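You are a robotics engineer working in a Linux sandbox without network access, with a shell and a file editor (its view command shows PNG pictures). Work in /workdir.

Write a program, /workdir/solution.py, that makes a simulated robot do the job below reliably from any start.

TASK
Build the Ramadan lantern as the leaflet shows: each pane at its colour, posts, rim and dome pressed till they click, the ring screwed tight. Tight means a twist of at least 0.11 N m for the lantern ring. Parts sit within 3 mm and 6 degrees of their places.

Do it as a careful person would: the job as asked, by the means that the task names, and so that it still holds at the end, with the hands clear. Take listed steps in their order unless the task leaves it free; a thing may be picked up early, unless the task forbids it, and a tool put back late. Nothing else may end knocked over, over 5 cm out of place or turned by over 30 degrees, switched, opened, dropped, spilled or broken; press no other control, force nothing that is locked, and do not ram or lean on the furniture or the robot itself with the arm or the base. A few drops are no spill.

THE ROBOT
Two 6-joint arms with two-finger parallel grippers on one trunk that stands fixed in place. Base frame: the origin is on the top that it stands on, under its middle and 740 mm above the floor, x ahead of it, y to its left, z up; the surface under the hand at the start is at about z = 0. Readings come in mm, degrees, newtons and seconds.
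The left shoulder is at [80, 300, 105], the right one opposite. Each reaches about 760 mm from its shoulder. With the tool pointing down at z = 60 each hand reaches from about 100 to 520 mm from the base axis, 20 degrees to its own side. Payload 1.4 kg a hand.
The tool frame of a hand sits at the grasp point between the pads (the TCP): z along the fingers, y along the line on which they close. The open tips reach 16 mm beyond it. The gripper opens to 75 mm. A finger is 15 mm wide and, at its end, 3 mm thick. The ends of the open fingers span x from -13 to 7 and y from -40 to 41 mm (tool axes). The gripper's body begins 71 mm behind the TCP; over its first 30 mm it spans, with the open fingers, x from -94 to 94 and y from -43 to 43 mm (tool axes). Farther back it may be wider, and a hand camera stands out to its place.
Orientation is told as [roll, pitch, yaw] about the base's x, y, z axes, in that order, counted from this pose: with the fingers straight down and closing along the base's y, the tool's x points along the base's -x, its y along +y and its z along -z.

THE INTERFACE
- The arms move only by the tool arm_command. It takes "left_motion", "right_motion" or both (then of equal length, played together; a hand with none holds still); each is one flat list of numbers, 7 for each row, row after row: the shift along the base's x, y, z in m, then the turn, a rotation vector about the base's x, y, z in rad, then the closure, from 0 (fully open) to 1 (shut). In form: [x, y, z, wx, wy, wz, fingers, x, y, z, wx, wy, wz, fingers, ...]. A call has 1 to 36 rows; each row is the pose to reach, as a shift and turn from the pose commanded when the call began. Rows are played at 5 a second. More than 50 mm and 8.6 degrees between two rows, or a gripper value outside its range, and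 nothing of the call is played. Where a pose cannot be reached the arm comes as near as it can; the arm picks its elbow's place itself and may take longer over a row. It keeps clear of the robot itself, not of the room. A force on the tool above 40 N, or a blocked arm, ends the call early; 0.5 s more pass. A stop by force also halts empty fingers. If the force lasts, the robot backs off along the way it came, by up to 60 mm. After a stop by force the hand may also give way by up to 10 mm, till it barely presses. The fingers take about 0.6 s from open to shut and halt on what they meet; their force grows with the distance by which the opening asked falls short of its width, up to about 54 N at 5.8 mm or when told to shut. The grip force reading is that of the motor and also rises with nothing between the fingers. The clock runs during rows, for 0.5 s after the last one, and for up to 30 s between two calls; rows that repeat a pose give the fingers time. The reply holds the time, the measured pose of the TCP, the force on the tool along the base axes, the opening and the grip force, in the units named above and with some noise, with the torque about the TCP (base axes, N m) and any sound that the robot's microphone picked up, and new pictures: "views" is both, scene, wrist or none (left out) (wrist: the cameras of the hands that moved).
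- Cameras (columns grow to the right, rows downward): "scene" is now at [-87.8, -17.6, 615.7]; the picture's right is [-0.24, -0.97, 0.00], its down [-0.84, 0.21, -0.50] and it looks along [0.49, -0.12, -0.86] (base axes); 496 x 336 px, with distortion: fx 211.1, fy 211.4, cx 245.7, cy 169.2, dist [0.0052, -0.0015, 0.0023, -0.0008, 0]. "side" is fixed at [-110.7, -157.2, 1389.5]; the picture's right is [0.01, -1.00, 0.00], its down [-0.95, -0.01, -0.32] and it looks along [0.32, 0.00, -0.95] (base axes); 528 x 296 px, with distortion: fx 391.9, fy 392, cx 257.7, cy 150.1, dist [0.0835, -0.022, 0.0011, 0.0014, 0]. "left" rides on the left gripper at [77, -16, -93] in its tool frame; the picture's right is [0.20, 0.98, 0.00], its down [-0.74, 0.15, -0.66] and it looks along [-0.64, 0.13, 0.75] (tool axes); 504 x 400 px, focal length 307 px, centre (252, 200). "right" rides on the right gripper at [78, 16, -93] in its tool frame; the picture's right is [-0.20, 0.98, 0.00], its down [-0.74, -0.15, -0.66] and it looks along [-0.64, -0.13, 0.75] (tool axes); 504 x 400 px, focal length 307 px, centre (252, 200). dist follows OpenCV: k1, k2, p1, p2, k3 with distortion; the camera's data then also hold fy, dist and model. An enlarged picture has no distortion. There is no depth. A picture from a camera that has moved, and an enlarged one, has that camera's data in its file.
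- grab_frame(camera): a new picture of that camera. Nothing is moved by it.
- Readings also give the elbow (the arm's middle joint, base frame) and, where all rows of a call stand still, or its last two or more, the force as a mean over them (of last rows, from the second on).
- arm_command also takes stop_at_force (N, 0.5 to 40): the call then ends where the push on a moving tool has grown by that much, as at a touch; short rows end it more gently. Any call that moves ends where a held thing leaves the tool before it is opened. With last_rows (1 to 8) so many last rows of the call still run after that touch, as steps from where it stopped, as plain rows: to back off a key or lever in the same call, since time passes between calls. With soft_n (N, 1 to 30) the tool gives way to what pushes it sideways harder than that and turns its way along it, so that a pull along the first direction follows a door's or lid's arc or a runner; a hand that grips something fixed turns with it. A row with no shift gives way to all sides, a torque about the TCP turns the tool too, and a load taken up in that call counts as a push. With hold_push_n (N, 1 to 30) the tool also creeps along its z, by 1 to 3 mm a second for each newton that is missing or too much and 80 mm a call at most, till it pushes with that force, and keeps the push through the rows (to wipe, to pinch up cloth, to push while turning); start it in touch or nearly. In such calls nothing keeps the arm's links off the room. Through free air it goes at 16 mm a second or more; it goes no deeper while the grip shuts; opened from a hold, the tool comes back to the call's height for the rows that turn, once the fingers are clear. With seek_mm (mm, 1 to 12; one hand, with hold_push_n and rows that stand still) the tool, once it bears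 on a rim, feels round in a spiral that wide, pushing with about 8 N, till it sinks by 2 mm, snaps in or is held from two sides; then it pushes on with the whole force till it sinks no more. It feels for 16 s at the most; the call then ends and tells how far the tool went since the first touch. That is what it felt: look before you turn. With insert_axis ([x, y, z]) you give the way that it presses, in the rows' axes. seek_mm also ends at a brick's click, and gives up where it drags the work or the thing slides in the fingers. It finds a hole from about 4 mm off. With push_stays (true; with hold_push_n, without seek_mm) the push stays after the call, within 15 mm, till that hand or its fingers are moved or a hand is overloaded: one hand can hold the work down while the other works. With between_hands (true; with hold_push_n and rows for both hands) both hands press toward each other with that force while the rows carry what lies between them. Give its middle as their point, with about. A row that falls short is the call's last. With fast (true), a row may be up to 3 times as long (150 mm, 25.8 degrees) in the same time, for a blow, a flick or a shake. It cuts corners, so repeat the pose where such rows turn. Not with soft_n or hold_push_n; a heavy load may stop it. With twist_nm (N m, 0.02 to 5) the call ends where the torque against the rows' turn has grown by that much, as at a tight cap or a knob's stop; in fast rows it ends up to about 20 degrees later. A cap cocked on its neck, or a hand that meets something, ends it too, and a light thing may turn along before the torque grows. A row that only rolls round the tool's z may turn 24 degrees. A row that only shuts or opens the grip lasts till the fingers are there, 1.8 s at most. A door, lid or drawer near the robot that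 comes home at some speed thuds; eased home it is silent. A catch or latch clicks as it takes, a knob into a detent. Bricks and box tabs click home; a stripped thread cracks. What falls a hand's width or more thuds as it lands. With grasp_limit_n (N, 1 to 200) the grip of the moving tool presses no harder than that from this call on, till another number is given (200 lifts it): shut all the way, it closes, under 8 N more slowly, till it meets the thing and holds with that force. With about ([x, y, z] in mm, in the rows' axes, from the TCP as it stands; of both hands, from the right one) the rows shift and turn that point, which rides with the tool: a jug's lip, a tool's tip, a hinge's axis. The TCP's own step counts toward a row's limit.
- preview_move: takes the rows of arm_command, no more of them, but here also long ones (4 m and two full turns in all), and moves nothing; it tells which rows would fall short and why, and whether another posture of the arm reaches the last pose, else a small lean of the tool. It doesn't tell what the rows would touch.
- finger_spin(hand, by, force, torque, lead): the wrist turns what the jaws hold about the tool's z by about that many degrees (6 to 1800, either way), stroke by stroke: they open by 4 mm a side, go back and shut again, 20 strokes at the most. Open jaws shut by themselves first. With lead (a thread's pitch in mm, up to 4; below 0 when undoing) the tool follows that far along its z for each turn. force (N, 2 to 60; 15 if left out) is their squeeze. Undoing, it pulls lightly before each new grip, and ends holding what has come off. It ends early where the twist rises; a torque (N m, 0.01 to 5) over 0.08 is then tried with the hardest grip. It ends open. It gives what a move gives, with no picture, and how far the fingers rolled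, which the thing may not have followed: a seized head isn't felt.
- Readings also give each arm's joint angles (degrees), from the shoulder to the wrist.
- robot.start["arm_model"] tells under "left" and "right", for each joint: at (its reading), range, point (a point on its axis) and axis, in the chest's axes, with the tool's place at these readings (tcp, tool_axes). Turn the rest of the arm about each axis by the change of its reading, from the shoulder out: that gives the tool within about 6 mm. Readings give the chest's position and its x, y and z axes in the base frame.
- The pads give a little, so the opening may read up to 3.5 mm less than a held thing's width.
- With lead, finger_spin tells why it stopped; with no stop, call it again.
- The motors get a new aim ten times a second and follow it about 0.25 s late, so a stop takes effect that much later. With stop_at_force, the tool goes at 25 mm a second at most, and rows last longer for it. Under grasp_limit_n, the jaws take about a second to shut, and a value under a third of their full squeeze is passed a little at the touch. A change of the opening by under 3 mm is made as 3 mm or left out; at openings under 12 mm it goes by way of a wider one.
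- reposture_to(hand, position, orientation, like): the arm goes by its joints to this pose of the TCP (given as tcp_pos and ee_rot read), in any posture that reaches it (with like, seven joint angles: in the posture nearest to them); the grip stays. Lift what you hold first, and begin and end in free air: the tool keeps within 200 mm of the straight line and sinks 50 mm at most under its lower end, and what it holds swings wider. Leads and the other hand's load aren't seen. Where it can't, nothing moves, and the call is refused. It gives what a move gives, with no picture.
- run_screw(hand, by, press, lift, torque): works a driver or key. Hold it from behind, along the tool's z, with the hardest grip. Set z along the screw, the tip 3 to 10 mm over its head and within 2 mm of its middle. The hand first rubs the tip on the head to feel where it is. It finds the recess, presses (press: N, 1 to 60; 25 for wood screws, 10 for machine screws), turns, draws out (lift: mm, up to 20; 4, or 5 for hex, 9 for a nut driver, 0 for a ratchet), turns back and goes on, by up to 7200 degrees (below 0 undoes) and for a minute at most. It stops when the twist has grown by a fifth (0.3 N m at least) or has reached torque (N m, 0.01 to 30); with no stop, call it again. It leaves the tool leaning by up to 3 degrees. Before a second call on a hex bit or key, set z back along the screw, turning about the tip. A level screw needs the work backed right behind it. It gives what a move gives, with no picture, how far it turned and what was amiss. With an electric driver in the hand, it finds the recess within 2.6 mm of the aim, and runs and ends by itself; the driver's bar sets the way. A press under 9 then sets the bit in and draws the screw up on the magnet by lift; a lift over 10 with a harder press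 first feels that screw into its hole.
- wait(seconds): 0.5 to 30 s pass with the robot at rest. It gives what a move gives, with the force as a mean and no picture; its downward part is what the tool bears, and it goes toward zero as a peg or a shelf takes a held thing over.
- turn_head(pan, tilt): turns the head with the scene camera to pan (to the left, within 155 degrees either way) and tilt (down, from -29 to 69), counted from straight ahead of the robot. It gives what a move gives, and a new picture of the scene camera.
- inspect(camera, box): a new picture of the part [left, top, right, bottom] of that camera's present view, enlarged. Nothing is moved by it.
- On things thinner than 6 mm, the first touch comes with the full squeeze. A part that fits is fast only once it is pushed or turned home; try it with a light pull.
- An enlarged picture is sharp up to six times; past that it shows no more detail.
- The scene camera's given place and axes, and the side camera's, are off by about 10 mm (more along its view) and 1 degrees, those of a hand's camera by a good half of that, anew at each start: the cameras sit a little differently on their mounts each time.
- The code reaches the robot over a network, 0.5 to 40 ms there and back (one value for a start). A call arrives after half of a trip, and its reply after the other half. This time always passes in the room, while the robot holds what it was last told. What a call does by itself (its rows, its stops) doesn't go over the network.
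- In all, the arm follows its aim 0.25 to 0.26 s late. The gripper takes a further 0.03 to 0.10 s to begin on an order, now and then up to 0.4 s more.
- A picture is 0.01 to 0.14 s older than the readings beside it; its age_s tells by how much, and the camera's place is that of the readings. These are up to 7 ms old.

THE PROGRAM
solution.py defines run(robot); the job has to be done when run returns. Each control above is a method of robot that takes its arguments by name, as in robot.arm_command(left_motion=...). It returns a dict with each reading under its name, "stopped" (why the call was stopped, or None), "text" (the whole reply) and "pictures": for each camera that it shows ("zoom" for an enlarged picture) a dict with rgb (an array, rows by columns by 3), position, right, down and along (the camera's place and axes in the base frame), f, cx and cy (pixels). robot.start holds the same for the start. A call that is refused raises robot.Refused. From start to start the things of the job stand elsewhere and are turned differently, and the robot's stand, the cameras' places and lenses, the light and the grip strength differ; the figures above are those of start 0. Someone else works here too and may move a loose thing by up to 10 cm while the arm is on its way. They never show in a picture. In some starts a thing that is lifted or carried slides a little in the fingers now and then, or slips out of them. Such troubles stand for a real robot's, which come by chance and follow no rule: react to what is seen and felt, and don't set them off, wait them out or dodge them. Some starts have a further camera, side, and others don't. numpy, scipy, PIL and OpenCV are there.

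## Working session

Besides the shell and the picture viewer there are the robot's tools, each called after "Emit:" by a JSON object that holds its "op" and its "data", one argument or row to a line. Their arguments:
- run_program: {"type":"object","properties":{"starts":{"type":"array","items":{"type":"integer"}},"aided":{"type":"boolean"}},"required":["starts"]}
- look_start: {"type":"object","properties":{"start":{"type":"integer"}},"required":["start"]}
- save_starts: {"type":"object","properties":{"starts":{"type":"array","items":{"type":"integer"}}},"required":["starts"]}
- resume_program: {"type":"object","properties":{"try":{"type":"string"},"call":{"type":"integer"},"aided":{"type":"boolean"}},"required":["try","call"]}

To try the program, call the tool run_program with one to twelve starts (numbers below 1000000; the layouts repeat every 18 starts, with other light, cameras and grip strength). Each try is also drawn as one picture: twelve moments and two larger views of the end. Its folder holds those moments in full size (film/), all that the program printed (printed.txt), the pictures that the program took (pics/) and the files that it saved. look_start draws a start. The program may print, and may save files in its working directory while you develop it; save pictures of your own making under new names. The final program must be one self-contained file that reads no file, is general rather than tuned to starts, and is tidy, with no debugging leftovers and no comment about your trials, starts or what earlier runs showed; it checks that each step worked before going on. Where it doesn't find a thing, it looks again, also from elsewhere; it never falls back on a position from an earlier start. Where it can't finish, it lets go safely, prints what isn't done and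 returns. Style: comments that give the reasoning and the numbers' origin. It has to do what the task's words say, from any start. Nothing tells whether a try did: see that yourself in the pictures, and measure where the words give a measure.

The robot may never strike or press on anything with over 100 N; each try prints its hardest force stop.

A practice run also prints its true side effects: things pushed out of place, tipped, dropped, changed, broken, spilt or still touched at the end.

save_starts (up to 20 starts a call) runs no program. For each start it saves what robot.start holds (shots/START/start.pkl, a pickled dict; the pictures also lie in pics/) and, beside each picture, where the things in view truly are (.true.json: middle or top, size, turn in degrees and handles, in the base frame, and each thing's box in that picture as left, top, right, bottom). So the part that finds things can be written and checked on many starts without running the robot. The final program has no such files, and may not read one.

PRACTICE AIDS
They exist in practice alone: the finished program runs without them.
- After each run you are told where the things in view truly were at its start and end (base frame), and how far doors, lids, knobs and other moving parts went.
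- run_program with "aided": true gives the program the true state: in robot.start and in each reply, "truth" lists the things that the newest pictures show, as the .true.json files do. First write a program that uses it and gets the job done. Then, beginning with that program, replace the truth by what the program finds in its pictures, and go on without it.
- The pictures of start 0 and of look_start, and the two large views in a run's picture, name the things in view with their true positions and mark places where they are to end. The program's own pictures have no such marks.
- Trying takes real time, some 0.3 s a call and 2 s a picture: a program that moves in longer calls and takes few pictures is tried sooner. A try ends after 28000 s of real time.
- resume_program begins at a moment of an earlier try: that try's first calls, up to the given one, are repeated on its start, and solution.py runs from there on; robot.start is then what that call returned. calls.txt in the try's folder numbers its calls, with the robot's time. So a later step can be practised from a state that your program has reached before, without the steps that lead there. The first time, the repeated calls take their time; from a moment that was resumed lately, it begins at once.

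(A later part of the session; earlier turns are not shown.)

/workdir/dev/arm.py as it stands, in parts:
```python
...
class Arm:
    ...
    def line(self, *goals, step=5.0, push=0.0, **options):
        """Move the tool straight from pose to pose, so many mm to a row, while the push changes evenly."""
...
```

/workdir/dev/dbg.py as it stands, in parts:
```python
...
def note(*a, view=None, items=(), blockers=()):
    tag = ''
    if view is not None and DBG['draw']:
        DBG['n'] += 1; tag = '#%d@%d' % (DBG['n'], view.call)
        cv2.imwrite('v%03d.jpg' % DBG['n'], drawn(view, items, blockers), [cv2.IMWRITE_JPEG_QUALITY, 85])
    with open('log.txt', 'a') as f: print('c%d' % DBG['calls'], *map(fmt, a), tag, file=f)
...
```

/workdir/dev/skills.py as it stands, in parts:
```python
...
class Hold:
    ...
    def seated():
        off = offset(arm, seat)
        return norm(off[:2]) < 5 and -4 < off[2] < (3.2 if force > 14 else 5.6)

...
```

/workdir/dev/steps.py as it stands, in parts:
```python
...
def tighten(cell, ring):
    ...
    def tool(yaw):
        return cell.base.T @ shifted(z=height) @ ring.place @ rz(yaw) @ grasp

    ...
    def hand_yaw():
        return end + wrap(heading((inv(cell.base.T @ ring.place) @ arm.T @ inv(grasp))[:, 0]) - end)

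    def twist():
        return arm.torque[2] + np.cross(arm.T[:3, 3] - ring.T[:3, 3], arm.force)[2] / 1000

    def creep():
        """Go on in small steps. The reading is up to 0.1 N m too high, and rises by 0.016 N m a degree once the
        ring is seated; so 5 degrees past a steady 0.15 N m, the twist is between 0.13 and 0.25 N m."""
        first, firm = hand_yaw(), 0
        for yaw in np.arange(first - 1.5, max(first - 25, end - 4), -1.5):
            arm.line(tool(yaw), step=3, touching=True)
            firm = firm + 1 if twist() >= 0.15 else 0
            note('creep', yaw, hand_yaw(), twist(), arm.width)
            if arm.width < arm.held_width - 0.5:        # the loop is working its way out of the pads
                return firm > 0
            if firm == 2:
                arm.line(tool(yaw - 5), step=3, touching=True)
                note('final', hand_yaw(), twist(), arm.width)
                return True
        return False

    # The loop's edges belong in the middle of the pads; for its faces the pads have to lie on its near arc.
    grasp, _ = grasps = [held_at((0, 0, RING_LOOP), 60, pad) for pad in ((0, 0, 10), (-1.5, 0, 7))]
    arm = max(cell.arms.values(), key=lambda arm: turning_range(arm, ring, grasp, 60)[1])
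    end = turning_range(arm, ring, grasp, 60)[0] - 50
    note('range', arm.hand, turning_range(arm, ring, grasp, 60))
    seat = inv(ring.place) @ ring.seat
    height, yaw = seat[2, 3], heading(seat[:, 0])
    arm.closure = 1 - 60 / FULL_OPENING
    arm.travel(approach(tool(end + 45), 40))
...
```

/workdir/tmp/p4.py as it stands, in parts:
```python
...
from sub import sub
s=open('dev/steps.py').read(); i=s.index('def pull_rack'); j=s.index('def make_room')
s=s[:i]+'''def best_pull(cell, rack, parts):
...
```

```bash
cd /workdir; for d in runs/051_start* runs/044_start*; do grep -q ' end ' $d/log.txt || continue; echo "${d#runs/}: $(grep '   end ' $d/log.txt | awk '{printf "%d%s ", $4*100, ($NF=="True"?"*":"")}' | cut -c1-220)"; echo "      $(grep -E ' (creep|final) ' $d/log.txt | awk '{printf "%s%d ", ($2=="final"?"F":""), 100*($2=="final"?$4:$5)}' | cut -c1-250)"; done
```

```text
051_start1012: 8 12 7 7 7 4 5 6 9 3 8 6 9 5 3 6 7 9 5 9 1 9 5 -9* -14* 
      11 10 8 12 12 9 14 14 21 22 F31 
051_start1016: 5 4 10 -1 9 7 8 4 8 9 8 6 7 8 7 6 5 4 0 10 3 3 9 -5* 
      3 10 14 18 16 F19 
051_start1027: 4 4 7 5 4 1 10 10 3 7 12 2 8 9 7 9 3 4 2 5 11 7 -2 -2* -17* 
      6 10 16 14 18 20 F50 
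051_start1030: 6 10 7 9 5 4 2 6 8 8 8 10 9 5 6 7 10 11 7 7 8 8 8 8 -6* 
      13 10 17 24 F21 
051_start1031: 7 7 4 5 6 3 1 5 5 6 8 3 3 9 4 7 1 3 3 7 -3 1 7 4 -8* 
      10 15 15 F14 
051_start1032: 9 11 6 6 7 3 2 8 10 10 4 7 10 3 9 1 1 4 3 3 6 9 8 4* -14* 
      9 13 14 20 15 19 18 F24 
051_start1033: 5 11 5 9 0 11 6 7 7 4 2 3 5 5 5 6 0 4 9 1 1 8 5 7 -10* 
      10 10 19 11 14 16 24 F21 
051_start1034: 9 8 6 4 1 6 7 9 6 8 7 7 4 4 7 4 5 8 3 2 7 12 4 11 -7* 
      11 20 18 F16 
051_start1035: 11 8 5 5 6 10 6 10 4 6 5 12 7 5 4 6 5 7 5 7 2 2 1 9 -13* 
      10 10 6 12 14 16 21 F26 
051_start1036: 3 3 3 1 8 4 3 2 5 4 5 2 7 4 2 9 2 6 6 1 6 6 5 -14* 
      16 13 20 18 F14 
044_start1010: 7* 4 6 7 8 3 7 7 4 6 6 1 7 12 5 6 6 3 5 7 7 6 7 8 -5* 
      0 17 13 16 20 F25 
044_start1013: 7 3 3 11 7 4 4 3 5 5 1 3 5 8 2 7 4 5 5 6 1 6 1 6 -2* 
      10 14 16 12 14 14 21 22 F26 
044_start1014: 12 4 5 6 5 6 4 10 7 3 7 6 4 6 2 6 5 7 6 6 6 5 4 7 -1* 
      5 8 8 11 17 16 F28 
044_start1015: 6 4 7 5 11 7 7 2 2 6 4 14 3 6 7 9 7 6 4 4 6 3 5 -4* 
      8 12 17 22 F26 
044_start1018: 5 7 -3 7 0 4 5 2 5 3 5 3 4 5 4 -6 6 4 4 3 2 0 1 -11* 
      11 11 16 11 14 13 19 12 17 21 F22 
044_start1019: 8 5 10 8 6 6 6 3 3 8 7 9 5 2 8 9 3 10 8 4 5 5 3 4 -11* 
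      12 15 15 17 F25 
044_start1024: 5 5 5 9 8 3 7 3 4 6 4 5 10 7 2 9 3 8 5 6 2 13 3 6 -10* 
      9 4 12 16 16 F25 
044_start1025: 8 9 8 11 5 9 7 11 8 16* 5 8 3 7 5 7 9 9 5 7 1 9 5 7 -14* 
      8 5 12 16 15 F22 
044_start1026: 8 4 5 7 5 5 7 4 6 4 5 2 7 4 9 2 7 3 4 4 -1 6 5 -1 -7* 
      7 7 14 12 15 21 15 26 22 F33 
044_start1029: 5 6 7 10 8 9 6 6 10 6 5 8 1 6 2 6 9 9 6 5 7 2 8 5 -6* 
      11 10 10 15 12 20 22 F32 
```

```bash
cd /workdir; python3 - <<'E'
import sys; sys.path.insert(0,'tmp')
from sub import sub
s=open('dev/steps.py').read()
a=s.index('    def creep():'); b=s.index("    # The loop's edges belong")
new='''    def creep():
        """Go on in small steps. Of the reading, 0.06 N m are friction and 0.03 noise; it rises by a good 0.01 N m a
        degree once the ring is seated. So 3 degrees past a steady 0.22 N m, the twist is about 0.2 N m."""
        first, readings = hand_yaw(), [0, 0]
        for yaw in np.arange(first - 1.5, max(first - 30, end - 4), -1.5):
            arm.line(tool(yaw), step=3, touching=True)
            readings.append(twist())
            steady = np.median(readings[-3:])
            note('creep', yaw, hand_yaw(), twist(), arm.width)
            if arm.width < arm.held_width - 0.5:        # the loop is working its way out of the pads
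                return steady >= 0.19
            if steady >= 0.22:
                arm.line(tool(yaw - 3), step=3, touching=True)
                note('final', hand_yaw(), twist(), arm.width)
                return True
        return False

'''
open('dev/steps.py','w').write(s[:a]+new+s[b:])
E
./b.sh; cat b.sh; cat final.py; cat tmp/many.sh; sed -n 60,120p dev/dbg.py | cut -c1-220
```

```text
#!/bin/sh
cd /workdir; ./build.sh geo.py see.py body.py parts.py room.py arm.py cell.py find.py skills.py steps.py dbg.py ${1:+$1.py}
import ast, re, sys, collections
src = ''.join(open('dev/%s.py' % n).read() for n in 'head geo see body parts room arm cell find skills steps main'.split())
lines = src.split('\n'); drop = set()
for node in ast.walk(ast.parse(src)):
    if isinstance(node, ast.Expr) and isinstance(node.value, ast.Call) and getattr(node.value.func, 'id', '') in ('note', 'save_state'):
        drop |= set(range(node.lineno - 1, node.end_lineno))
out = '\n'.join(l for k, l in enumerate(lines) if k not in drop and not l.endswith('# DBG')).rstrip('\n') + '\n'
out = re.sub(r'\n{4,}', '\n\n\n', out)
tree = ast.parse(out); assert 'DBG' not in out and 'note(' not in out
open(sys.argv[1] if len(sys.argv) > 1 else 'solution.py', 'w').write(out)
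names = collections.Counter(n.id for n in ast.walk(tree) if isinstance(n, ast.Name) and isinstance(n.ctx, ast.Load))
attrs = collections.Counter(n.attr for n in ast.walk(tree) if isinstance(n, ast.Attribute) and isinstance(n.ctx, ast.Load))
for n in ast.walk(tree):
    if isinstance(n, (ast.FunctionDef, ast.ClassDef)) and not names[n.name] and not attrs[n.name] and n.name not in ('run', '__init__'): print('unused def', n.name)
    if isinstance(n, ast.Attribute) and isinstance(n.ctx, ast.Store) and not attrs[n.attr]: print('unused attr', n.attr, n.lineno)
    if isinstance(n, ast.FunctionDef):
        loads = {m.id for m in ast.walk(n) if isinstance(m, ast.Name) and isinstance(m.ctx, ast.Load)}
        for m in ast.walk(n):
            name = m.id if isinstance(m, ast.Name) and isinstance(m.ctx, ast.Store) else m.arg if isinstance(m, ast.arg) else None
            if name and name not in loads and name not in ('_', 'self'): print('unused local', n.name, name, m.lineno)
for n in tree.body:
    for m in ast.walk(n) if isinstance(n, (ast.Assign, ast.Import, ast.ImportFrom)) else ():
        name = m.id if isinstance(m, ast.Name) and isinstance(m.ctx, ast.Store) else (m.asname or m.name) if isinstance(m, ast.alias) else None
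        if name and not names[name]: print('unused global', name)
import builtins
defined = {n.id for n in ast.walk(tree) if isinstance(n, ast.Name) and isinstance(n.ctx, ast.Store)} | {n.arg for n in ast.walk(tree) if isinstance(n, ast.arg)} | {n.name for n in ast.walk(tree) if isinstance(n, (ast.FunctionDef, ast.ClassDef, ast.ExceptHandler))} | {m.asname or m.name for m in ast.walk(tree) if isinstance(m, ast.alias)} | set(dir(builtins))
print('undefined', set(names) - defined)
print(len(out.split('\n')), 'lines; long:', [(k + 1, len(l)) for k, l in enumerate(out.split('\n')) if len(l) > 130])
#!/bin/bash
# many.sh "layouts" seed opts...
export OMP_NUM_THREADS=1 OPENBLAS_NUM_THREADS=1; cp /workdir/solution.py /workdir/tmp/sol_$$.py; export SOL=/workdir/tmp/sol_$$.py
L=$1; S=$2; shift 2
echo $L | tr ' ' '\n' | xargs -P 2 -I{} sh -c "timeout 900 python3 /workdir/dev/sim.py {} $S $* > /workdir/tmp/o_{}_$S.txt 2>&1"
for l in $L; do echo "== $l"; uniq -c /workdir/tmp/o_${l}_$S.txt | tail -n 12 | cut -c5-200; done; rm $SOL
    for h, a in cell.arms.items():
        a.__dict__.update(st['arms'][h]); a.held = None if a.held is None else cell.things[a.held]; a.manner = a.held and (a.held.across if getattr(a, 'across', 0) else getattr(a.held, 'hold', 0))
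class Enough(BaseException): pass
_measure = measure
def measure(arm, part, search=0.0):
    save_state(arm.cell, '%s_%d_%d' % (arm.hand, arm.cell.things.index(part), search), 'm'); return _measure(arm, part, search)
_persist = persist
def persist(cell, thing, step, tries=8):
    top = not DBG.get('depth'); DBG['depth'] = DBG.get('depth', 0) + 1
    def guarded(cell, thing):
        save_state(cell, thing.name)
        try: return step(cell, thing)
        except Trouble: raise
        except Exception as e: note('CRASH', repr(e), where(e)); raise Trouble('CRASH ' + repr(e) + where(e))
    guarded.__name__ = getattr(step, '__name__', 'pull')
    try:
        if top and DBG['stop'] and thing.name.endswith(DBG['stop']): raise Enough
        return _persist(cell, thing, guarded, tries)
    except Trouble:
        if not (top and DBG['go_on'] and thing.name.endswith(('candle', 'pane'))): raise
        print('SKIPPED', thing.name); note('SKIPPED', thing.name); clear_hands(cell); cell.parts.remove(thing)
    finally: DBG['depth'] -= 1
def run(robot):
    import cProfile, pstats
    if 'left' not in robot.start.get('pictures', {}): robot.start['pictures'] = pickle.load(open('/workdir/shots/0/start.pkl', 'rb'))['pictures']
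    pr = cProfile.Profile(); cell = Cell(robot); furnish(cell); DBG['cell'] = cell
    try:
        try: pr.runcall(main, cell); print('BUILT'); note('BUILT')
        except Trouble as e: print('GAVE UP', e); note('GAVE UP', e)
        except Enough: print('ENOUGH')
        save_state(cell, 'end'); clear_hands(cell)
    except Exception as e: print('CRASH', where(e), repr(e)); note('CRASH', repr(e), where(e))
    pstats.Stats(pr, stream=open('prof.txt', 'w')).sort_stats('cumtime').print_stats(45)
    print('real %.0f sim %.0f calls %d arm %.0f pics %.0f' % (time.time() - DBG['t0'], DBG['time'], DBG['calls'], DBG.get('arm_command', 0), DBG.get('inspect', 0)))
    if DBG['stop']: robot.turn_head(pan=150, tilt=-20)
def main(cell): build(cell)
```

```bash
cd /workdir; time tmp/many.sh "17 4" 3 skip=13; python3 final.py tmp/final_check.py
```

```text
== 17
  1 BUILT
  1 real 218 sim 698 calls 479 arm 83 pics 21
  1 RESULT 17 3 in base: 17 snapped 2 twist 0.27
== 4
  1    SIM 279 HIT left rim -1.9 ball 19 
  1 BUILT
  1 real 217 sim 668 calls 464 arm 82 pics 21
  1 RESULT 4 3 in base: 17 snapped 2 twist 0.28
undefined set()
2602 lines; long: []
real	3m39.281s
user	6m51.102s
sys	0m2.469s
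```

Emit:
{"op": "run_program", "data": {
  "starts": [1028,1037,1038,1039,1040,1041,1042,1043,1044,1045,1047,1049]
}}

```text
start 1028: the program ran to its end; ended at 1606 s after 1008 calls; force stops 0; side effects: none; picture: runs/053_start1028/film.png
truly, at the start (base frame, mm): lantern base middle [262.0, -160.0, 19.0], turned 87.0 degrees; lantern candle middle [375.0, 224.0, 29.0], turned 178.0 degrees; red pane middle [477.0, 298.0, 56.0], turned -3.0 degrees; green pane middle [473.0, 218.0, 56.0], turned -3.0 degrees; blue pane middle [469.0, 138.0, 56.0], turned -3.0 degrees; red pane middle [475.0, 258.0, 56.0], turned -3.0 degrees; green pane middle [471.0, 178.0, 56.0], turned -3.0 degrees; blue pane middle [467.0, 98.0, 56.0], turned -3.0 degrees; lantern crown middle [373.0, -533.0, 6.0], turned 126.0 degrees; lantern post middle [453.0, 40.0, 54.0], turned -90.0 degrees; lantern post middle [453.0, 0.0, 54.0], turned -90.0 degrees; lantern post middle [453.0, -40.0, 54.0], turned -90.0 degrees; lantern post middle [453.0, -80.0, 54.0], turned -90.0 degrees; lantern post middle [453.0, -120.0, 54.0], turned -90.0 degrees; lantern post middle [453.0, -160.0, 54.0], turned -90.0 degrees; lantern rim middle [278.0, 38.0, 8.0], turned -92.0 degrees
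truly, at the end (base frame, mm): lantern base middle [189.0, 2.0, 19.0], turned 108.0 degrees; lantern candle middle [189.0, 2.0, 45.0], turned -174.0 degrees; red pane middle [145.0, -13.0, 67.0], turned -72.0 degrees; green pane middle [199.0, 49.0, 67.0], turned -11.0 degrees; blue pane middle [152.0, 34.0, 67.0], turned -131.0 degrees; red pane middle [235.0, 18.0, 67.0], turned -72.0 degrees; green pane middle [179.0, -46.0, 67.0], turned -12.0 degrees; blue pane middle [225.0, -30.0, 67.0], turned -132.0 degrees; lantern crown middle [189.0, 2.0, 208.0], turned -153.0 degrees; lantern post middle [171.0, 55.0, 79.0], turned -146.0 degrees; lantern post middle [226.0, 44.0, 79.0], turned -101.0 degrees; lantern post middle [134.0, 13.0, 79.0], turned -37.0 degrees; lantern post middle [244.0, -9.0, 79.0], turned -57.0 degrees; lantern post middle [152.0, -40.0, 79.0], turned -72.0 degrees; lantern post middle [206.0, -51.0, 79.0], turned -101.0 degrees; lantern rim middle [189.0, 2.0, 128.0], turned -132.0 degrees
post: the post is not where it was
BUILT
real 3521 sim 1606 calls 1008 arm 2808 pics 411

start 1037: the program ran to its end; ended at 1571 s after 980 calls; force stops 0; side effects: none; picture: runs/053_start1037/film.png
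truly, at the start (base frame, mm): lantern base middle [290.0, -122.0, 19.0], turned -9.0 degrees; lantern candle middle [357.0, 276.0, 29.0], turned -131.0 degrees; red pane middle [449.0, 298.0, 56.0], turned 2.0 degrees; green pane middle [451.0, 218.0, 56.0], turned 2.0 degrees; blue pane middle [453.0, 138.0, 56.0], turned 2.0 degrees; red pane middle [450.0, 258.0, 56.0], turned 2.0 degrees; green pane middle [452.0, 178.0, 56.0], turned 2.0 degrees; blue pane middle [455.0, 98.0, 56.0], turned 2.0 degrees; lantern crown middle [332.0, -314.0, 6.0], turned 132.0 degrees; lantern post middle [453.0, 40.0, 54.0], turned -90.0 degrees; lantern post middle [453.0, 0.0, 54.0], turned -90.0 degrees; lantern post middle [453.0, -40.0, 54.0], turned -90.0 degrees; lantern post middle [453.0, -80.0, 54.0], turned -90.0 degrees; lantern post middle [453.0, -120.0, 54.0], turned -90.0 degrees; lantern post middle [453.0, -160.0, 54.0], turned -90.0 degrees; lantern rim middle [266.0, 87.0, 8.0], turned -120.0 degrees
truly, at the end (base frame, mm): lantern base middle [225.0, 24.0, 19.0], turned -5.0 degrees; lantern candle middle [225.0, 24.0, 45.0], turned 88.0 degrees; red pane middle [221.0, -25.0, 67.0], turned -5.0 degrees; green pane middle [265.0, -4.0, 67.0], turned -125.0 degrees; blue pane middle [269.0, 44.0, 67.0], turned -65.0 degrees; red pane middle [229.0, 72.0, 67.0], turned -5.0 degrees; green pane middle [185.0, 51.0, 67.0], turned -125.0 degrees; blue pane middle [181.0, 3.0, 67.0], turned -64.0 degrees; lantern crown middle [226.0, 24.0, 208.0], turned -165.0 degrees; lantern post middle [201.0, 74.0, 79.0], turned -127.0 degrees; lantern post middle [170.0, 28.0, 79.0], turned -140.0 degrees; lantern post middle [257.0, 70.0, 79.0], turned -82.0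 degrees; lantern post middle [194.0, -22.0, 79.0], turned -73.0 degrees; lantern post middle [281.0, 19.0, 79.0], turned -34.0 degrees; lantern post middle [249.0, -27.0, 79.0], turned -91.0 degrees; lantern rim middle [225.0, 24.0, 128.0], turned -125.0 degrees
BUILT
real 3411 sim 1571 calls 980 arm 2684 pics 421

start 1038: the program ran to its end; ended at 1670 s after 1033 calls; force stops 0; side effects: none; picture: runs/053_start1038/film.png
truly, at the start (base frame, mm): lantern base middle [335.0, -110.0, 19.0], turned -87.0 degrees; lantern candle middle [337.0, 400.0, 29.0], turned -149.0 degrees; red pane middle [461.0, 346.0, 56.0], turned 10.0 degrees; green pane middle [475.0, 268.0, 56.0], turned 10.0 degrees; blue pane middle [488.0, 189.0, 56.0], turned 10.0 degrees; red pane middle [468.0, 307.0, 56.0], turned 10.0 degrees; green pane middle [481.0, 228.0, 56.0], turned 10.0 degrees; blue pane middle [495.0, 149.0, 56.0], turned 10.0 degrees; lantern crown middle [174.0, -211.0, 6.0], turned -109.0 degrees; lantern post middle [452.0, 92.0, 54.0], turned -92.0 degrees; lantern post middle [451.0, 52.0, 54.0], turned -92.0 degrees; lantern post middle [449.0, 12.0, 54.0], turned -92.0 degrees; lantern post middle [448.0, -28.0, 54.0], turned -92.0 degrees; lantern post middle [447.0, -68.0, 54.0], turned -92.0 degrees; lantern post middle [445.0, -108.0, 54.0], turned -92.0 degrees; lantern rim middle [295.0, 138.0, 8.0], turned 111.0 degrees
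truly, at the end (base frame, mm): lantern base middle [188.0, -8.0, 19.0], turned -82.0 degrees; lantern candle middle [188.0, -7.0, 45.0], turned 69.0 degrees; red pane middle [236.0, -1.0, 67.0], turned -82.0 degrees; green pane middle [168.0, -55.0, 67.0], turned -22.0 degrees; blue pane middle [218.0, -46.0, 67.0], turned -142.0 degrees; red pane middle [140.0, -14.0, 67.0], turned -82.0 degrees; green pane middle [206.0, 35.0, 67.0], turned -22.0 degrees; blue pane middle [160.0, 29.0, 67.0], turned -142.0 degrees; lantern crown middle [188.0, -8.0, 208.0], turned -143.0 degrees; lantern post middle [181.0, 48.0, 79.0], turned -158.0 degrees; lantern post middle [233.0, 26.0, 79.0], turned -113.0 degrees; lantern post middle [137.0, 14.0, 79.0], turned -67.0 degrees; lantern post middle [144.0, -42.0, 79.0], turned -90.0 degrees; lantern post middle [196.0, -63.0, 79.0], turned -128.0 degrees; lantern rim middle [188.0, -8.0, 128.0], turned 38.0 degrees; lantern dome middle [188.0, -8.0, 175.0], turned 38.0 degrees
BUILT
real 3689 sim 1670 calls 1033 arm 2939 pics 430

start 1039: the program ran to its end; ended at 1122 s after 821 calls; force stops 0; side effects: fl post4 is still touched; picture: runs/053_start1039/film.png
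truly, at the start (base frame, mm): lantern base middle [186.0, -69.0, 19.0], turned 11.0 degrees; lantern candle middle [310.0, -28.0, 29.0], turned 124.0 degrees; red pane middle [392.0, 357.0, 56.0], turned -9.0 degrees; green pane middle [379.0, 278.0, 56.0], turned -9.0 degrees; blue pane middle [367.0, 199.0, 56.0], turned -9.0 degrees; red pane middle [385.0, 318.0, 56.0], turned -9.0 degrees; green pane middle [373.0, 239.0, 56.0], turned -9.0 degrees; blue pane middle [360.0, 160.0, 56.0], turned -9.0 degrees; lantern crown middle [310.0, -143.0, 6.0], turned -81.0 degrees; lantern post middle [450.0, 91.0, 54.0], turned -94.0 degrees; lantern post middle [447.0, 51.0, 54.0], turned -94.0 degrees; lantern post middle [444.0, 11.0, 54.0], turned -94.0 degrees; lantern post middle [442.0, -29.0, 54.0], turned -94.0 degrees; lantern post middle [439.0, -69.0, 54.0], turned -94.0 degrees; lantern post middle [437.0, -109.0, 54.0], turned -94.0 degrees; lantern rim middle [221.0, 149.0, 8.0], turned -86.0 degrees
truly, at the end (base frame, mm): lantern base middle [185.0, -12.0, 19.0], turned -5.0 degrees; lantern candle middle [184.0, -12.0, 45.0], turned 138.0 degrees; red pane middle [180.0, -60.0, 67.0], turned -6.0 degrees; green pane middle [225.0, -40.0, 67.0], turned -125.0 degrees; blue pane middle [143.0, -31.0, 67.0], turned -65.0 degrees; red pane middle [189.0, 37.0, 67.0], turned -6.0 degrees; green pane middle [144.0, 18.0, 67.0], turned -125.0 degrees; blue pane middle [229.0, 9.0, 67.0], turned -66.0 degrees; lantern crown middle [310.0, -143.0, 6.0], turned -81.0 degrees; lantern post middle [413.0, 107.0, 54.0], turned -87.0 degrees; lantern post middle [415.0, 67.0, 54.0], turned -87.0 degrees; lantern post middle [417.0, 27.0, 54.0], turned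 -94.0 degrees; lantern post middle [420.0, -13.0, 54.0], turned -86.0 degrees; lantern post middle [153.0, -56.0, 277.0], turned 21.0 degrees; lantern post middle [208.0, -63.0, 79.0], turned -64.0 degrees; lantern rim middle [221.0, 149.0, 8.0], turned -86.0 degrees
post: the post finds no way into its place
post: the post finds no way into its place
post: the post finds no way into its place
post: the right arm cannot follow a straight line there
post: the right arm cannot reach its goal
post: the right arm cannot reach its goal
post: the right arm cannot reach its goal
post: the right arm cannot reach its goal
GAVE UP no success with the post in 8 tries
real 2574 sim 1122 calls 821 arm 1915 pics 371

start 1040: the program ran to its end; ended at 1642 s after 976 calls; force stops 0; side effects: none; picture: runs/053_start1040/film.png
truly, at the start (base frame, mm): lantern base middle [289.0, -129.0, 19.0], turned -33.0 degrees; lantern candle middle [265.0, 252.0, 29.0], turned -8.0 degrees; red pane middle [460.0, 327.0, 56.0], turned 6.0 degrees; green pane middle [468.0, 247.0, 56.0], turned 6.0 degrees; blue pane middle [476.0, 167.0, 56.0], turned 6.0 degrees; red pane middle [464.0, 287.0, 56.0], turned 6.0 degrees; green pane middle [472.0, 207.0, 56.0], turned 6.0 degrees; blue pane middle [480.0, 128.0, 56.0], turned 6.0 degrees; lantern crown middle [329.0, -506.0, 6.0], turned -92.0 degrees; lantern post middle [453.0, 40.0, 54.0], turned -90.0 degrees; lantern post middle [453.0, 0.0, 54.0], turned -90.0 degrees; lantern post middle [453.0, -40.0, 54.0], turned -90.0 degrees; lantern post middle [453.0, -80.0, 54.0], turned -90.0 degrees; lantern post middle [453.0, -120.0, 54.0], turned -90.0 degrees; lantern post middle [453.0, -160.0, 54.0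], turned -90.0 degrees; lantern rim middle [272.0, 106.0, 8.0], turned -155.0 degrees
truly, at the end (base frame, mm): lantern base middle [215.0, 26.0, 19.0], turned -61.0 degrees; lantern candle middle [216.0, 27.0, 45.0], turned -61.0 degrees; red pane middle [175.0, 4.0, 67.0], turned -61.0 degrees; green pane middle [214.0, -22.0, 67.0], turned -1.0 degrees; blue pane middle [257.0, 1.0, 67.0], turned -120.0 degrees; red pane middle [258.0, 50.0, 67.0], turned -61.0 degrees; green pane middle [216.0, 75.0, 67.0], turned -1.0 degrees; blue pane middle [171.0, 52.0, 67.0], turned -121.0 degrees; lantern crown middle [215.0, 26.0, 208.0], turned 6.0 degrees; lantern post middle [188.0, 75.0, 79.0], turned -106.0 degrees; lantern post middle [159.0, 27.0, 79.0], turned -34.0 degrees; lantern post middle [244.0, 74.0, 79.0], turned -12.0 degrees; lantern post middle [187.0, -22.0, 79.0], turned -60.0 degrees; lantern post middle [271.0, 25.0, 79.0], turned -16.0 degrees; lantern post middle [243.0, -23.0, 79.0], turned -75.0 degrees; lantern rim middle [215.0, 26.0, 128.0], turned 179.0 degrees
BUILT
real 3626 sim 1642 calls 976 arm 2869 pics 426

start 1041: the program ran to its end; ended at 1630 s after 978 calls; force stops 0; side effects: none; picture: runs/053_start1041/film.png
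truly, at the start (base frame, mm): lantern base middle [313.0, -78.0, 19.0], turned -109.0 degrees; lantern candle middle [509.0, 359.0, 29.0], turned 2.0 degrees; red pane middle [437.0, 400.0, 56.0], turned -22.0 degrees; green pane middle [407.0, 325.0, 56.0], turned -22.0 degrees; blue pane middle [377.0, 251.0, 56.0], turned -22.0 degrees; red pane middle [422.0, 363.0, 56.0], turned -22.0 degrees; green pane middle [392.0, 288.0, 56.0], turned -22.0 degrees; blue pane middle [362.0, 214.0, 56.0], turned -22.0 degrees; lantern crown middle [195.0, -419.0, 6.0], turned -41.0 degrees; lantern post middle [453.0, 90.0, 54.0], turned -90.0 degrees; lantern post middle [453.0, 50.0, 54.0], turned -90.0 degrees; lantern post middle [453.0, 10.0, 54.0], turned -90.0 degrees; lantern post middle [453.0, -30.0, 54.0], turned -90.0 degrees; lantern post middle [453.0, -70.0, 54.0], turned -90.0 degrees; lantern post middle [453.0, -110.0, 54.0], turned -90.0 degrees; lantern rim middle [335.0, 100.0, 8.0], turned -90.0 degrees
truly, at the end (base frame, mm): lantern base middle [192.0, 5.0, 19.0], turned -128.0 degrees; lantern candle middle [192.0, 5.0, 45.0], turned 161.0 degrees; red pane middle [230.0, -24.0, 67.0], turned -128.0 degrees; green pane middle [234.0, 23.0, 67.0], turned -68.0 degrees; blue pane middle [198.0, 51.0, 67.0], turned -8.0 degrees; red pane middle [156.0, 34.0, 67.0], turned -128.0 degrees; green pane middle [147.0, -13.0, 67.0], turned -68.0 degrees; blue pane middle [184.0, -45.0, 67.0], turned -8.0 degrees; lantern crown middle [192.0, 6.0, 208.0], turned 77.0 degrees; lantern post middle [171.0, 57.0, 79.0], turned -130.0 degrees; lantern post middle [226.0, 49.0, 79.0], turned -80.0 degrees; lantern post middle [136.0, 13.0, 79.0], turned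 -158.0 degrees; lantern post middle [247.0, -2.0, 79.0], turned -64.0 degrees; lantern post middle [157.0, -39.0, 79.0], turned -83.0 degrees; lantern post middle [213.0, -47.0, 79.0], turned -96.0 degrees; lantern rim middle [192.0, 5.0, 128.0], turned -128.0 degrees
BUILT
real 3571 sim 1630 calls 978 arm 2881 pics 386

start 1042: the program ran to its end; ended at 1816 s after 1113 calls; force stops 0; side effects: none; picture: runs/053_start1042/film.png
truly, at the start (base frame, mm): lantern base middle [330.0, -135.0, 19.0], turned -90.0 degrees; lantern candle middle [284.0, 222.0, 29.0], turned 12.0 degrees; red pane middle [459.0, 322.0, 56.0], turned -2.0 degrees; green pane middle [456.0, 242.0, 56.0], turned -2.0 degrees; blue pane middle [453.0, 162.0, 56.0], turned -2.0 degrees; red pane middle [458.0, 282.0, 56.0], turned -2.0 degrees; green pane middle [455.0, 202.0, 56.0], turned -2.0 degrees; blue pane middle [451.0, 122.0, 56.0], turned -2.0 degrees; lantern crown middle [286.0, -419.0, 6.0], turned -9.0 degrees; lantern post middle [451.0, 41.0, 54.0], turned -91.0 degrees; lantern post middle [450.0, 1.0, 54.0], turned -91.0 degrees; lantern post middle [449.0, -39.0, 54.0], turned -91.0 degrees; lantern post middle [449.0, -79.0, 54.0], turned -91.0 degrees; lantern post middle [448.0, -119.0, 54.0], turned -91.0 degrees; lantern post middle [448.0, -159.0, 54.0], turned -91.0 degrees; lantern rim middle [257.0, 70.0, 8.0], turned 175.0 degrees
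truly, at the end (base frame, mm): lantern base middle [220.0, 33.0, 19.0], turned -117.0 degrees; lantern candle middle [219.0, 33.0, 45.0], turned -31.0 degrees; red pane middle [179.0, 54.0, 67.0], turned -117.0 degrees; green pane middle [258.0, 58.0, 67.0], turned -57.0 degrees; blue pane middle [218.0, 82.0, 67.0], turned 3.0 degrees; red pane middle [263.0, 11.0, 67.0], turned -117.0 degrees; green pane middle [179.0, 7.0, 67.0], turned -57.0 degrees; blue pane middle [222.0, -15.0, 67.0], turned 3.0 degrees; lantern crown middle [220.0, 33.0, 208.0], turned 85.0 degrees; lantern post middle [189.0, 80.0, 79.0], turned 66.0 degrees; lantern post middle [164.0, 31.0, 79.0], turned -135.0 degrees; lantern post middle [245.0, 83.0, 79.0], turned -68.0 degrees; lantern post middle [194.0, -16.0, 79.0], turned -46.0 degrees; lantern post middle [276.0, 36.0, 79.0], turned -43.0 degrees; lantern post middle [250.0, -14.0, 79.0], turned -86.0 degrees; lantern rim middle [220.0, 33.0, 128.0], turned -178.0 degrees
post: the right arm fell short: stopped in row 6 (right hand): the held thing left the tool; the commanded pose is now the measured one
post: the left arm fell short: stopped in row 6 (left hand): the held thing left the tool; the commanded pose is now the measured one
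dome: the dome is not seen in its place
ring: the right arm fell short: stopped in row 7 (right hand): the held thing left the tool; the commanded pose is now the measured one
BUILT
real 3863 sim 1816 calls 1113 arm 3068 pics 457

start 1043: the program ran to its end; ended at 1738 s after 1018 calls; force stops 0; side effects: none; picture: runs/053_start1043/film.png
truly, at the start (base frame, mm): lantern base middle [315.0, -125.0, 19.0], turned -100.0 degrees; lantern candle middle [518.0, 267.0, 29.0], turned 108.0 degrees; red pane middle [446.0, 340.0, 56.0], turned 1.0 degrees; green pane middle [448.0, 260.0, 56.0], turned 1.0 degrees; blue pane middle [450.0, 180.0, 56.0], turned 1.0 degrees; red pane middle [447.0, 300.0, 56.0], turned 1.0 degrees; green pane middle [449.0, 220.0, 56.0], turned 1.0 degrees; blue pane middle [451.0, 140.0, 56.0], turned 1.0 degrees; lantern crown middle [352.0, -279.0, 6.0], turned -8.0 degrees; lantern post middle [453.0, 40.0, 54.0], turned -90.0 degrees; lantern post middle [453.0, 0.0, 54.0], turned -90.0 degrees; lantern post middle [453.0, -40.0, 54.0], turned -90.0 degrees; lantern post middle [453.0, -80.0, 54.0], turned -90.0 degrees; lantern post middle [453.0, -120.0, 54.0], turned -90.0 degrees; lantern post middle [453.0, -160.0, 54.0], turned -90.0 degrees; lantern rim middle [189.0, 49.0, 8.0], turned 7.0 degrees
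truly, at the end (base frame, mm): lantern base middle [231.0, 22.0, 19.0], turned -120.0 degrees; lantern candle middle [231.0, 22.0, 45.0], turned 8.0 degrees; red pane middle [273.0, -2.0, 67.0], turned -120.0 degrees; green pane middle [273.0, 46.0, 67.0], turned -60.0 degrees; blue pane middle [230.0, -29.0, 67.0], turned 0.0 degrees; red pane middle [187.0, 48.0, 67.0], turned -120.0 degrees; green pane middle [189.0, -2.0, 67.0], turned -60.0 degrees; blue pane middle [231.0, 71.0, 67.0], turned 0.0 degrees; lantern crown middle [230.0, 22.0, 208.0], turned 56.0 degrees; lantern post middle [203.0, 71.0, 79.0], turned -106.0 degrees; lantern post middle [175.0, 22.0, 79.0], turned -30.0 degrees; lantern post middle [259.0, 71.0, 79.0], turned -60.0 degrees; lantern post middle [203.0, -26.0, 79.0], turned -47.0 degrees; lantern post middle [287.0, 22.0, 79.0], turned -17.0 degrees; lantern post middle [259.0, -26.0, 79.0], turned -69.0 degrees; lantern rim middle [231.0, 22.0, 128.0], turned 0.0 degrees
BUILT
real 3760 sim 1738 calls 1018 arm 3015 pics 405

start 1044: the program ran to its end; ended at 1615 s after 973 calls; force stops 0; side effects: none; picture: runs/053_start1044/film.png
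truly, at the start (base frame, mm): lantern base middle [305.0, -109.0, 19.0], turned -88.0 degrees; lantern candle middle [269.0, 176.0, 29.0], turned -149.0 degrees; red pane middle [491.0, 302.0, 56.0], turned -7.0 degrees; green pane middle [481.0, 223.0, 56.0], turned -7.0 degrees; blue pane middle [472.0, 143.0, 56.0], turned -7.0 degrees; red pane middle [486.0, 262.0, 56.0], turned -7.0 degrees; green pane middle [477.0, 183.0, 56.0], turned -7.0 degrees; blue pane middle [467.0, 104.0, 56.0], turned -7.0 degrees; lantern crown middle [304.0, -291.0, 6.0], turned 144.0 degrees; lantern post middle [453.0, 40.0, 54.0], turned -90.0 degrees; lantern post middle [453.0, 0.0, 54.0], turned -90.0 degrees; lantern post middle [453.0, -40.0, 54.0], turned -90.0 degrees; lantern post middle [453.0, -80.0, 54.0], turned -90.0 degrees; lantern post middle [453.0, -120.0, 54.0], turned -90.0 degrees; lantern post middle [453.0, -160.0, 54.0], turned -90.0 degrees; lantern rim middle [195.0, 69.0, 8.0], turned 10.0 degrees
truly, at the end (base frame, mm): lantern base middle [209.0, 19.0, 19.0], turned -62.0 degrees; lantern candle middle [209.0, 19.0, 45.0], turned 90.0 degrees; red pane middle [168.0, -2.0, 67.0], turned -62.0 degrees; green pane middle [210.0, 67.0, 67.0], turned -2.0 degrees; blue pane middle [168.0, 45.0, 67.0], turned -122.0 degrees; red pane middle [252.0, 41.0, 67.0], turned -62.0 degrees; green pane middle [207.0, -29.0, 67.0], turned -2.0 degrees; blue pane middle [250.0, -7.0, 67.0], turned -123.0 degrees; lantern crown middle [209.0, 19.0, 208.0], turned -168.0 degrees; lantern post middle [183.0, 68.0, 79.0], turned -107.0 degrees; lantern post middle [153.0, 21.0, 79.0], turned -32.0 degrees; lantern post middle [239.0, 66.0, 79.0], turned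 -73.0 degrees; lantern post middle [179.0, -29.0, 79.0], turned -64.0 degrees; lantern post middle [265.0, 17.0, 79.0], turned -34.0 degrees; lantern rim middle [209.0, 19.0, 128.0], turned -2.0 degrees; lantern dome middle [209.0, 19.0, 175.0], turned -123.0 degrees
BUILT
real 3419 sim 1615 calls 973 arm 2684 pics 398

start 1045: the program ran to its end; ended at 1556 s after 960 calls; force stops 0; side effects: none; picture: runs/053_start1045/film.png
truly, at the start (base frame, mm): lantern base middle [302.0, -129.0, 19.0], turned 74.0 degrees; lantern candle middle [433.0, 89.0, 29.0], turned 12.0 degrees; red pane middle [449.0, 343.0, 56.0], turned 2.0 degrees; green pane middle [452.0, 263.0, 56.0], turned 2.0 degrees; blue pane middle [455.0, 183.0, 56.0], turned 2.0 degrees; red pane middle [450.0, 303.0, 56.0], turned 2.0 degrees; green pane middle [453.0, 223.0, 56.0], turned 2.0 degrees; blue pane middle [457.0, 143.0, 56.0], turned 2.0 degrees; lantern crown middle [249.0, -297.0, 6.0], turned 169.0 degrees; lantern post middle [453.0, 40.0, 54.0], turned -90.0 degrees; lantern post middle [453.0, 0.0, 54.0], turned -90.0 degrees; lantern post middle [453.0, -40.0, 54.0], turned -90.0 degrees; lantern post middle [453.0, -80.0, 54.0], turned -90.0 degrees; lantern post middle [453.0, -120.0, 54.0], turned -90.0 degrees; lantern post middle [453.0, -160.0, 54.0], turned -90.0 degrees; lantern rim middle [288.0, 89.0, 8.0], turned -101.0 degrees
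truly, at the end (base frame, mm): lantern base middle [216.0, 23.0, 19.0], turned 58.0 degrees; lantern candle middle [215.0, 23.0, 45.0], turned 15.0 degrees; red pane middle [175.0, 49.0, 67.0], turned -123.0 degrees; green pane middle [258.0, 46.0, 67.0], turned -62.0 degrees; blue pane middle [218.0, 71.0, 67.0], turned -2.0 degrees; red pane middle [257.0, -3.0, 67.0], turned -122.0 degrees; green pane middle [173.0, 0.0, 67.0], turned -62.0 degrees; blue pane middle [214.0, -26.0, 67.0], turned -3.0 degrees; lantern crown middle [215.0, 23.0, 208.0], turned -97.0 degrees; lantern post middle [190.0, 72.0, 79.0], turned -109.0 degrees; lantern post middle [160.0, 25.0, 79.0], turned -62.0 degrees; lantern post middle [246.0, 70.0, 79.0], turned -76.0 degrees; lantern post middle [186.0, -25.0, 79.0], turned -47.0 degrees; lantern post middle [272.0, 20.0, 79.0], turned -17.0 degrees; lantern post middle [242.0, -27.0, 79.0], turned -62.0 degrees; lantern rim middle [216.0, 23.0, 128.0], turned -123.0 degrees
BUILT
real 3335 sim 1556 calls 960 arm 2605 pics 418

start 1047: the program ran to its end; ended at 1412 s after 869 calls; force stops 0; side effects: none; picture: runs/053_start1047/film.png
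truly, at the start (base frame, mm): lantern base middle [257.0, 16.0, 19.0], turned 168.0 degrees; lantern candle middle [284.0, 441.0, 29.0], turned 124.0 degrees; red pane middle [471.0, 497.0, 56.0], turned -11.0 degrees; green pane middle [456.0, 419.0, 56.0], turned -11.0 degrees; blue pane middle [441.0, 340.0, 56.0], turned -11.0 degrees; red pane middle [464.0, 458.0, 56.0], turned -11.0 degrees; green pane middle [448.0, 379.0, 56.0], turned -11.0 degrees; blue pane middle [433.0, 301.0, 56.0], turned -11.0 degrees; lantern crown middle [352.0, -250.0, 6.0], turned -19.0 degrees; lantern post middle [453.0, 240.0, 54.0], turned -90.0 degrees; lantern post middle [453.0, 200.0, 54.0], turned -90.0 degrees; lantern post middle [453.0, 160.0, 54.0], turned -90.0 degrees; lantern post middle [453.0, 120.0, 54.0], turned -90.0 degrees; lantern post middle [453.0, 80.0, 54.0], turned -90.0 degrees; lantern post middle [453.0, 40.0, 54.0], turned -90.0 degrees; lantern rim middle [230.0, 259.0, 8.0], turned 95.0 degrees
truly, at the end (base frame, mm): lantern base middle [239.0, 24.0, 19.0], turned 177.0 degrees; lantern candle middle [239.0, 25.0, 45.0], turned 24.0 degrees; red pane middle [237.0, -24.0, 67.0], turned -3.0 degrees; green pane middle [280.0, -2.0, 67.0], turned -123.0 degrees; blue pane middle [285.0, 48.0, 67.0], turned -63.0 degrees; red pane middle [242.0, 76.0, 67.0], turned -3.0 degrees; green pane middle [199.0, 51.0, 67.0], turned -124.0 degrees; blue pane middle [196.0, 3.0, 67.0], turned -63.0 degrees; lantern crown middle [240.0, 24.0, 208.0], turned 25.0 degrees; lantern post middle [214.0, 74.0, 79.0], turned -138.0 degrees; lantern post middle [183.0, 28.0, 79.0], turned -153.0 degrees; lantern post middle [270.0, 71.0, 79.0], turned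 -121.0 degrees; lantern post middle [209.0, -22.0, 79.0], turned -93.0 degrees; lantern post middle [295.0, 21.0, 79.0], turned 177.0 degrees; lantern post middle [265.0, -26.0, 79.0], turned -126.0 degrees; lantern rim middle [239.0, 24.0, 128.0], turned -4.0 degrees
BUILT
real 3114 sim 1412 calls 869 arm 2463 pics 367

start 1049: the program ran to its end; ended at 1569 s after 960 calls; force stops 0; side effects: none; picture: runs/053_start1049/film.png
truly, at the start (base frame, mm): lantern base middle [271.0, -156.0, 19.0], turned -176.0 degrees; lantern candle middle [120.0, -113.0, 29.0], turned 83.0 degrees; red pane middle [454.0, 340.0, 56.0], turned 1.0 degrees; green pane middle [455.0, 260.0, 56.0], turned 1.0 degrees; blue pane middle [457.0, 180.0, 56.0], turned 1.0 degrees; red pane middle [454.0, 300.0, 56.0], turned 1.0 degrees; green pane middle [456.0, 220.0, 56.0], turned 1.0 degrees; blue pane middle [457.0, 140.0, 56.0], turned 1.0 degrees; lantern crown middle [268.0, -445.0, 6.0], turned -149.0 degrees; lantern post middle [453.0, 40.0, 54.0], turned -90.0 degrees; lantern post middle [453.0, 0.0, 54.0], turned -90.0 degrees; lantern post middle [453.0, -40.0, 54.0], turned -90.0 degrees; lantern post middle [453.0, -80.0, 54.0], turned -90.0 degrees; lantern post middle [453.0, -120.0, 54.0], turned -90.0 degrees; lantern post middle [453.0, -160.0, 54.0], turned -90.0 degrees; lantern rim middle [329.0, 20.0, 8.0], turned -88.0 degrees
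truly, at the end (base frame, mm): lantern base middle [218.0, 30.0, 19.0], turned -177.0 degrees; lantern candle middle [218.0, 30.0, 45.0], turned 72.0 degrees; red pane middle [215.0, 79.0, 67.0], turned 3.0 degrees; green pane middle [175.0, 52.0, 67.0], turned -117.0 degrees; blue pane middle [177.0, 4.0, 67.0], turned -57.0 degrees; red pane middle [220.0, -18.0, 67.0], turned 3.0 degrees; green pane middle [261.0, 8.0, 67.0], turned -117.0 degrees; blue pane middle [258.0, 57.0, 67.0], turned -57.0 degrees; lantern crown middle [217.0, 30.0, 208.0], turned -50.0 degrees; lantern post middle [187.0, 77.0, 79.0], turned -117.0 degrees; lantern post middle [162.0, 27.0, 79.0], turned -31.0 degrees; lantern post middle [243.0, 80.0, 79.0], turned -60.0 degrees; lantern post middle [193.0, -20.0, 79.0], turned -44.0 degrees; lantern post middle [274.0, 33.0, 79.0], turned -26.0 degrees; lantern post middle [249.0, -17.0, 79.0], turned -58.0 degrees; lantern rim middle [218.0, 30.0, 128.0], turned -117.0 degrees
dome: the dome is not seen in its place
BUILT
real 3349 sim 1569 calls 960 arm 2613 pics 391
```

```bash
cd /workdir; for d in runs/053_start*; do echo "${d#runs/}: snaps $(grep -c -i 'snap\|click' $d/log.txt) pop $(grep -c -i 'pop' $d/log.txt) crack $(grep -c -i crack $d/log.txt) | $(grep -E ' (creep|final) ' $d/log.txt | awk '{printf "%s%d ", ($2=="final"?"F":""), 100*($2=="final"?$4:$5)}' | cut -c1-200)"; done; grep -n '=====' runs/053_start1039/log.txt | tail -12
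```

```text
053_start1028: snaps 8 pop 0 crack 0 | 0 8 3 4 15 18 20 21 28 21 23 F23 
053_start1037: snaps 8 pop 0 crack 0 | 16 13 13 15 18 20 18 19 18 25 20 26 F14 
053_start1038: snaps 8 pop 0 crack 0 | 8 12 14 16 15 19 17 16 17 20 13 18 14 11 20 14 -16 24 17 19 16 14 8 6 1 27 32 F34 
053_start1039: snaps 1 pop 0 crack 0 | 
053_start1040: snaps 8 pop 0 crack 0 | 8 12 14 15 17 15 18 20 20 20 26 36 F36 
053_start1041: snaps 8 pop 0 crack 0 | 10 8 12 18 20 14 16 16 22 23 F28 
053_start1042: snaps 8 pop 0 crack 0 | 7 9 18 16 10 18 24 25 F23 
053_start1043: snaps 8 pop 0 crack 0 | 13 16 19 15 20 17 23 22 F26 
053_start1044: snaps 8 pop 0 crack 0 | 15 15 15 13 18 18 27 26 F25 
053_start1045: snaps 8 pop 0 crack 0 | 9 12 11 18 16 23 22 F24 
053_start1047: snaps 8 pop 0 crack 0 | 9 14 15 12 18 13 21 18 28 14 28 F9 
053_start1049: snaps 8 pop 0 crack 0 | 13 8 17 20 20 27 23 F25 
386:c345 ===== set_part green pane 0 544.20 
429:c377 ===== set_part red pane 0 589.70 
474:c407 ===== set_part post 0 632.90 
480:c412 ===== pull post rack 0 632.90 
550:c463 ===== set_part post 0 713.80 
654:c549 ===== set_part post 1 825.90 
790:c644 ===== set_part post 2 934.40 
932:c744 ===== set_part post 3 1037.60 
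1014:c799 ===== set_part post 4 1103.70 
1016:c800 ===== set_part post 5 1106.70 
1023:c806 ===== set_part post 6 1108.90 
1030:c812 ===== set_part post 7 1111.80 
```

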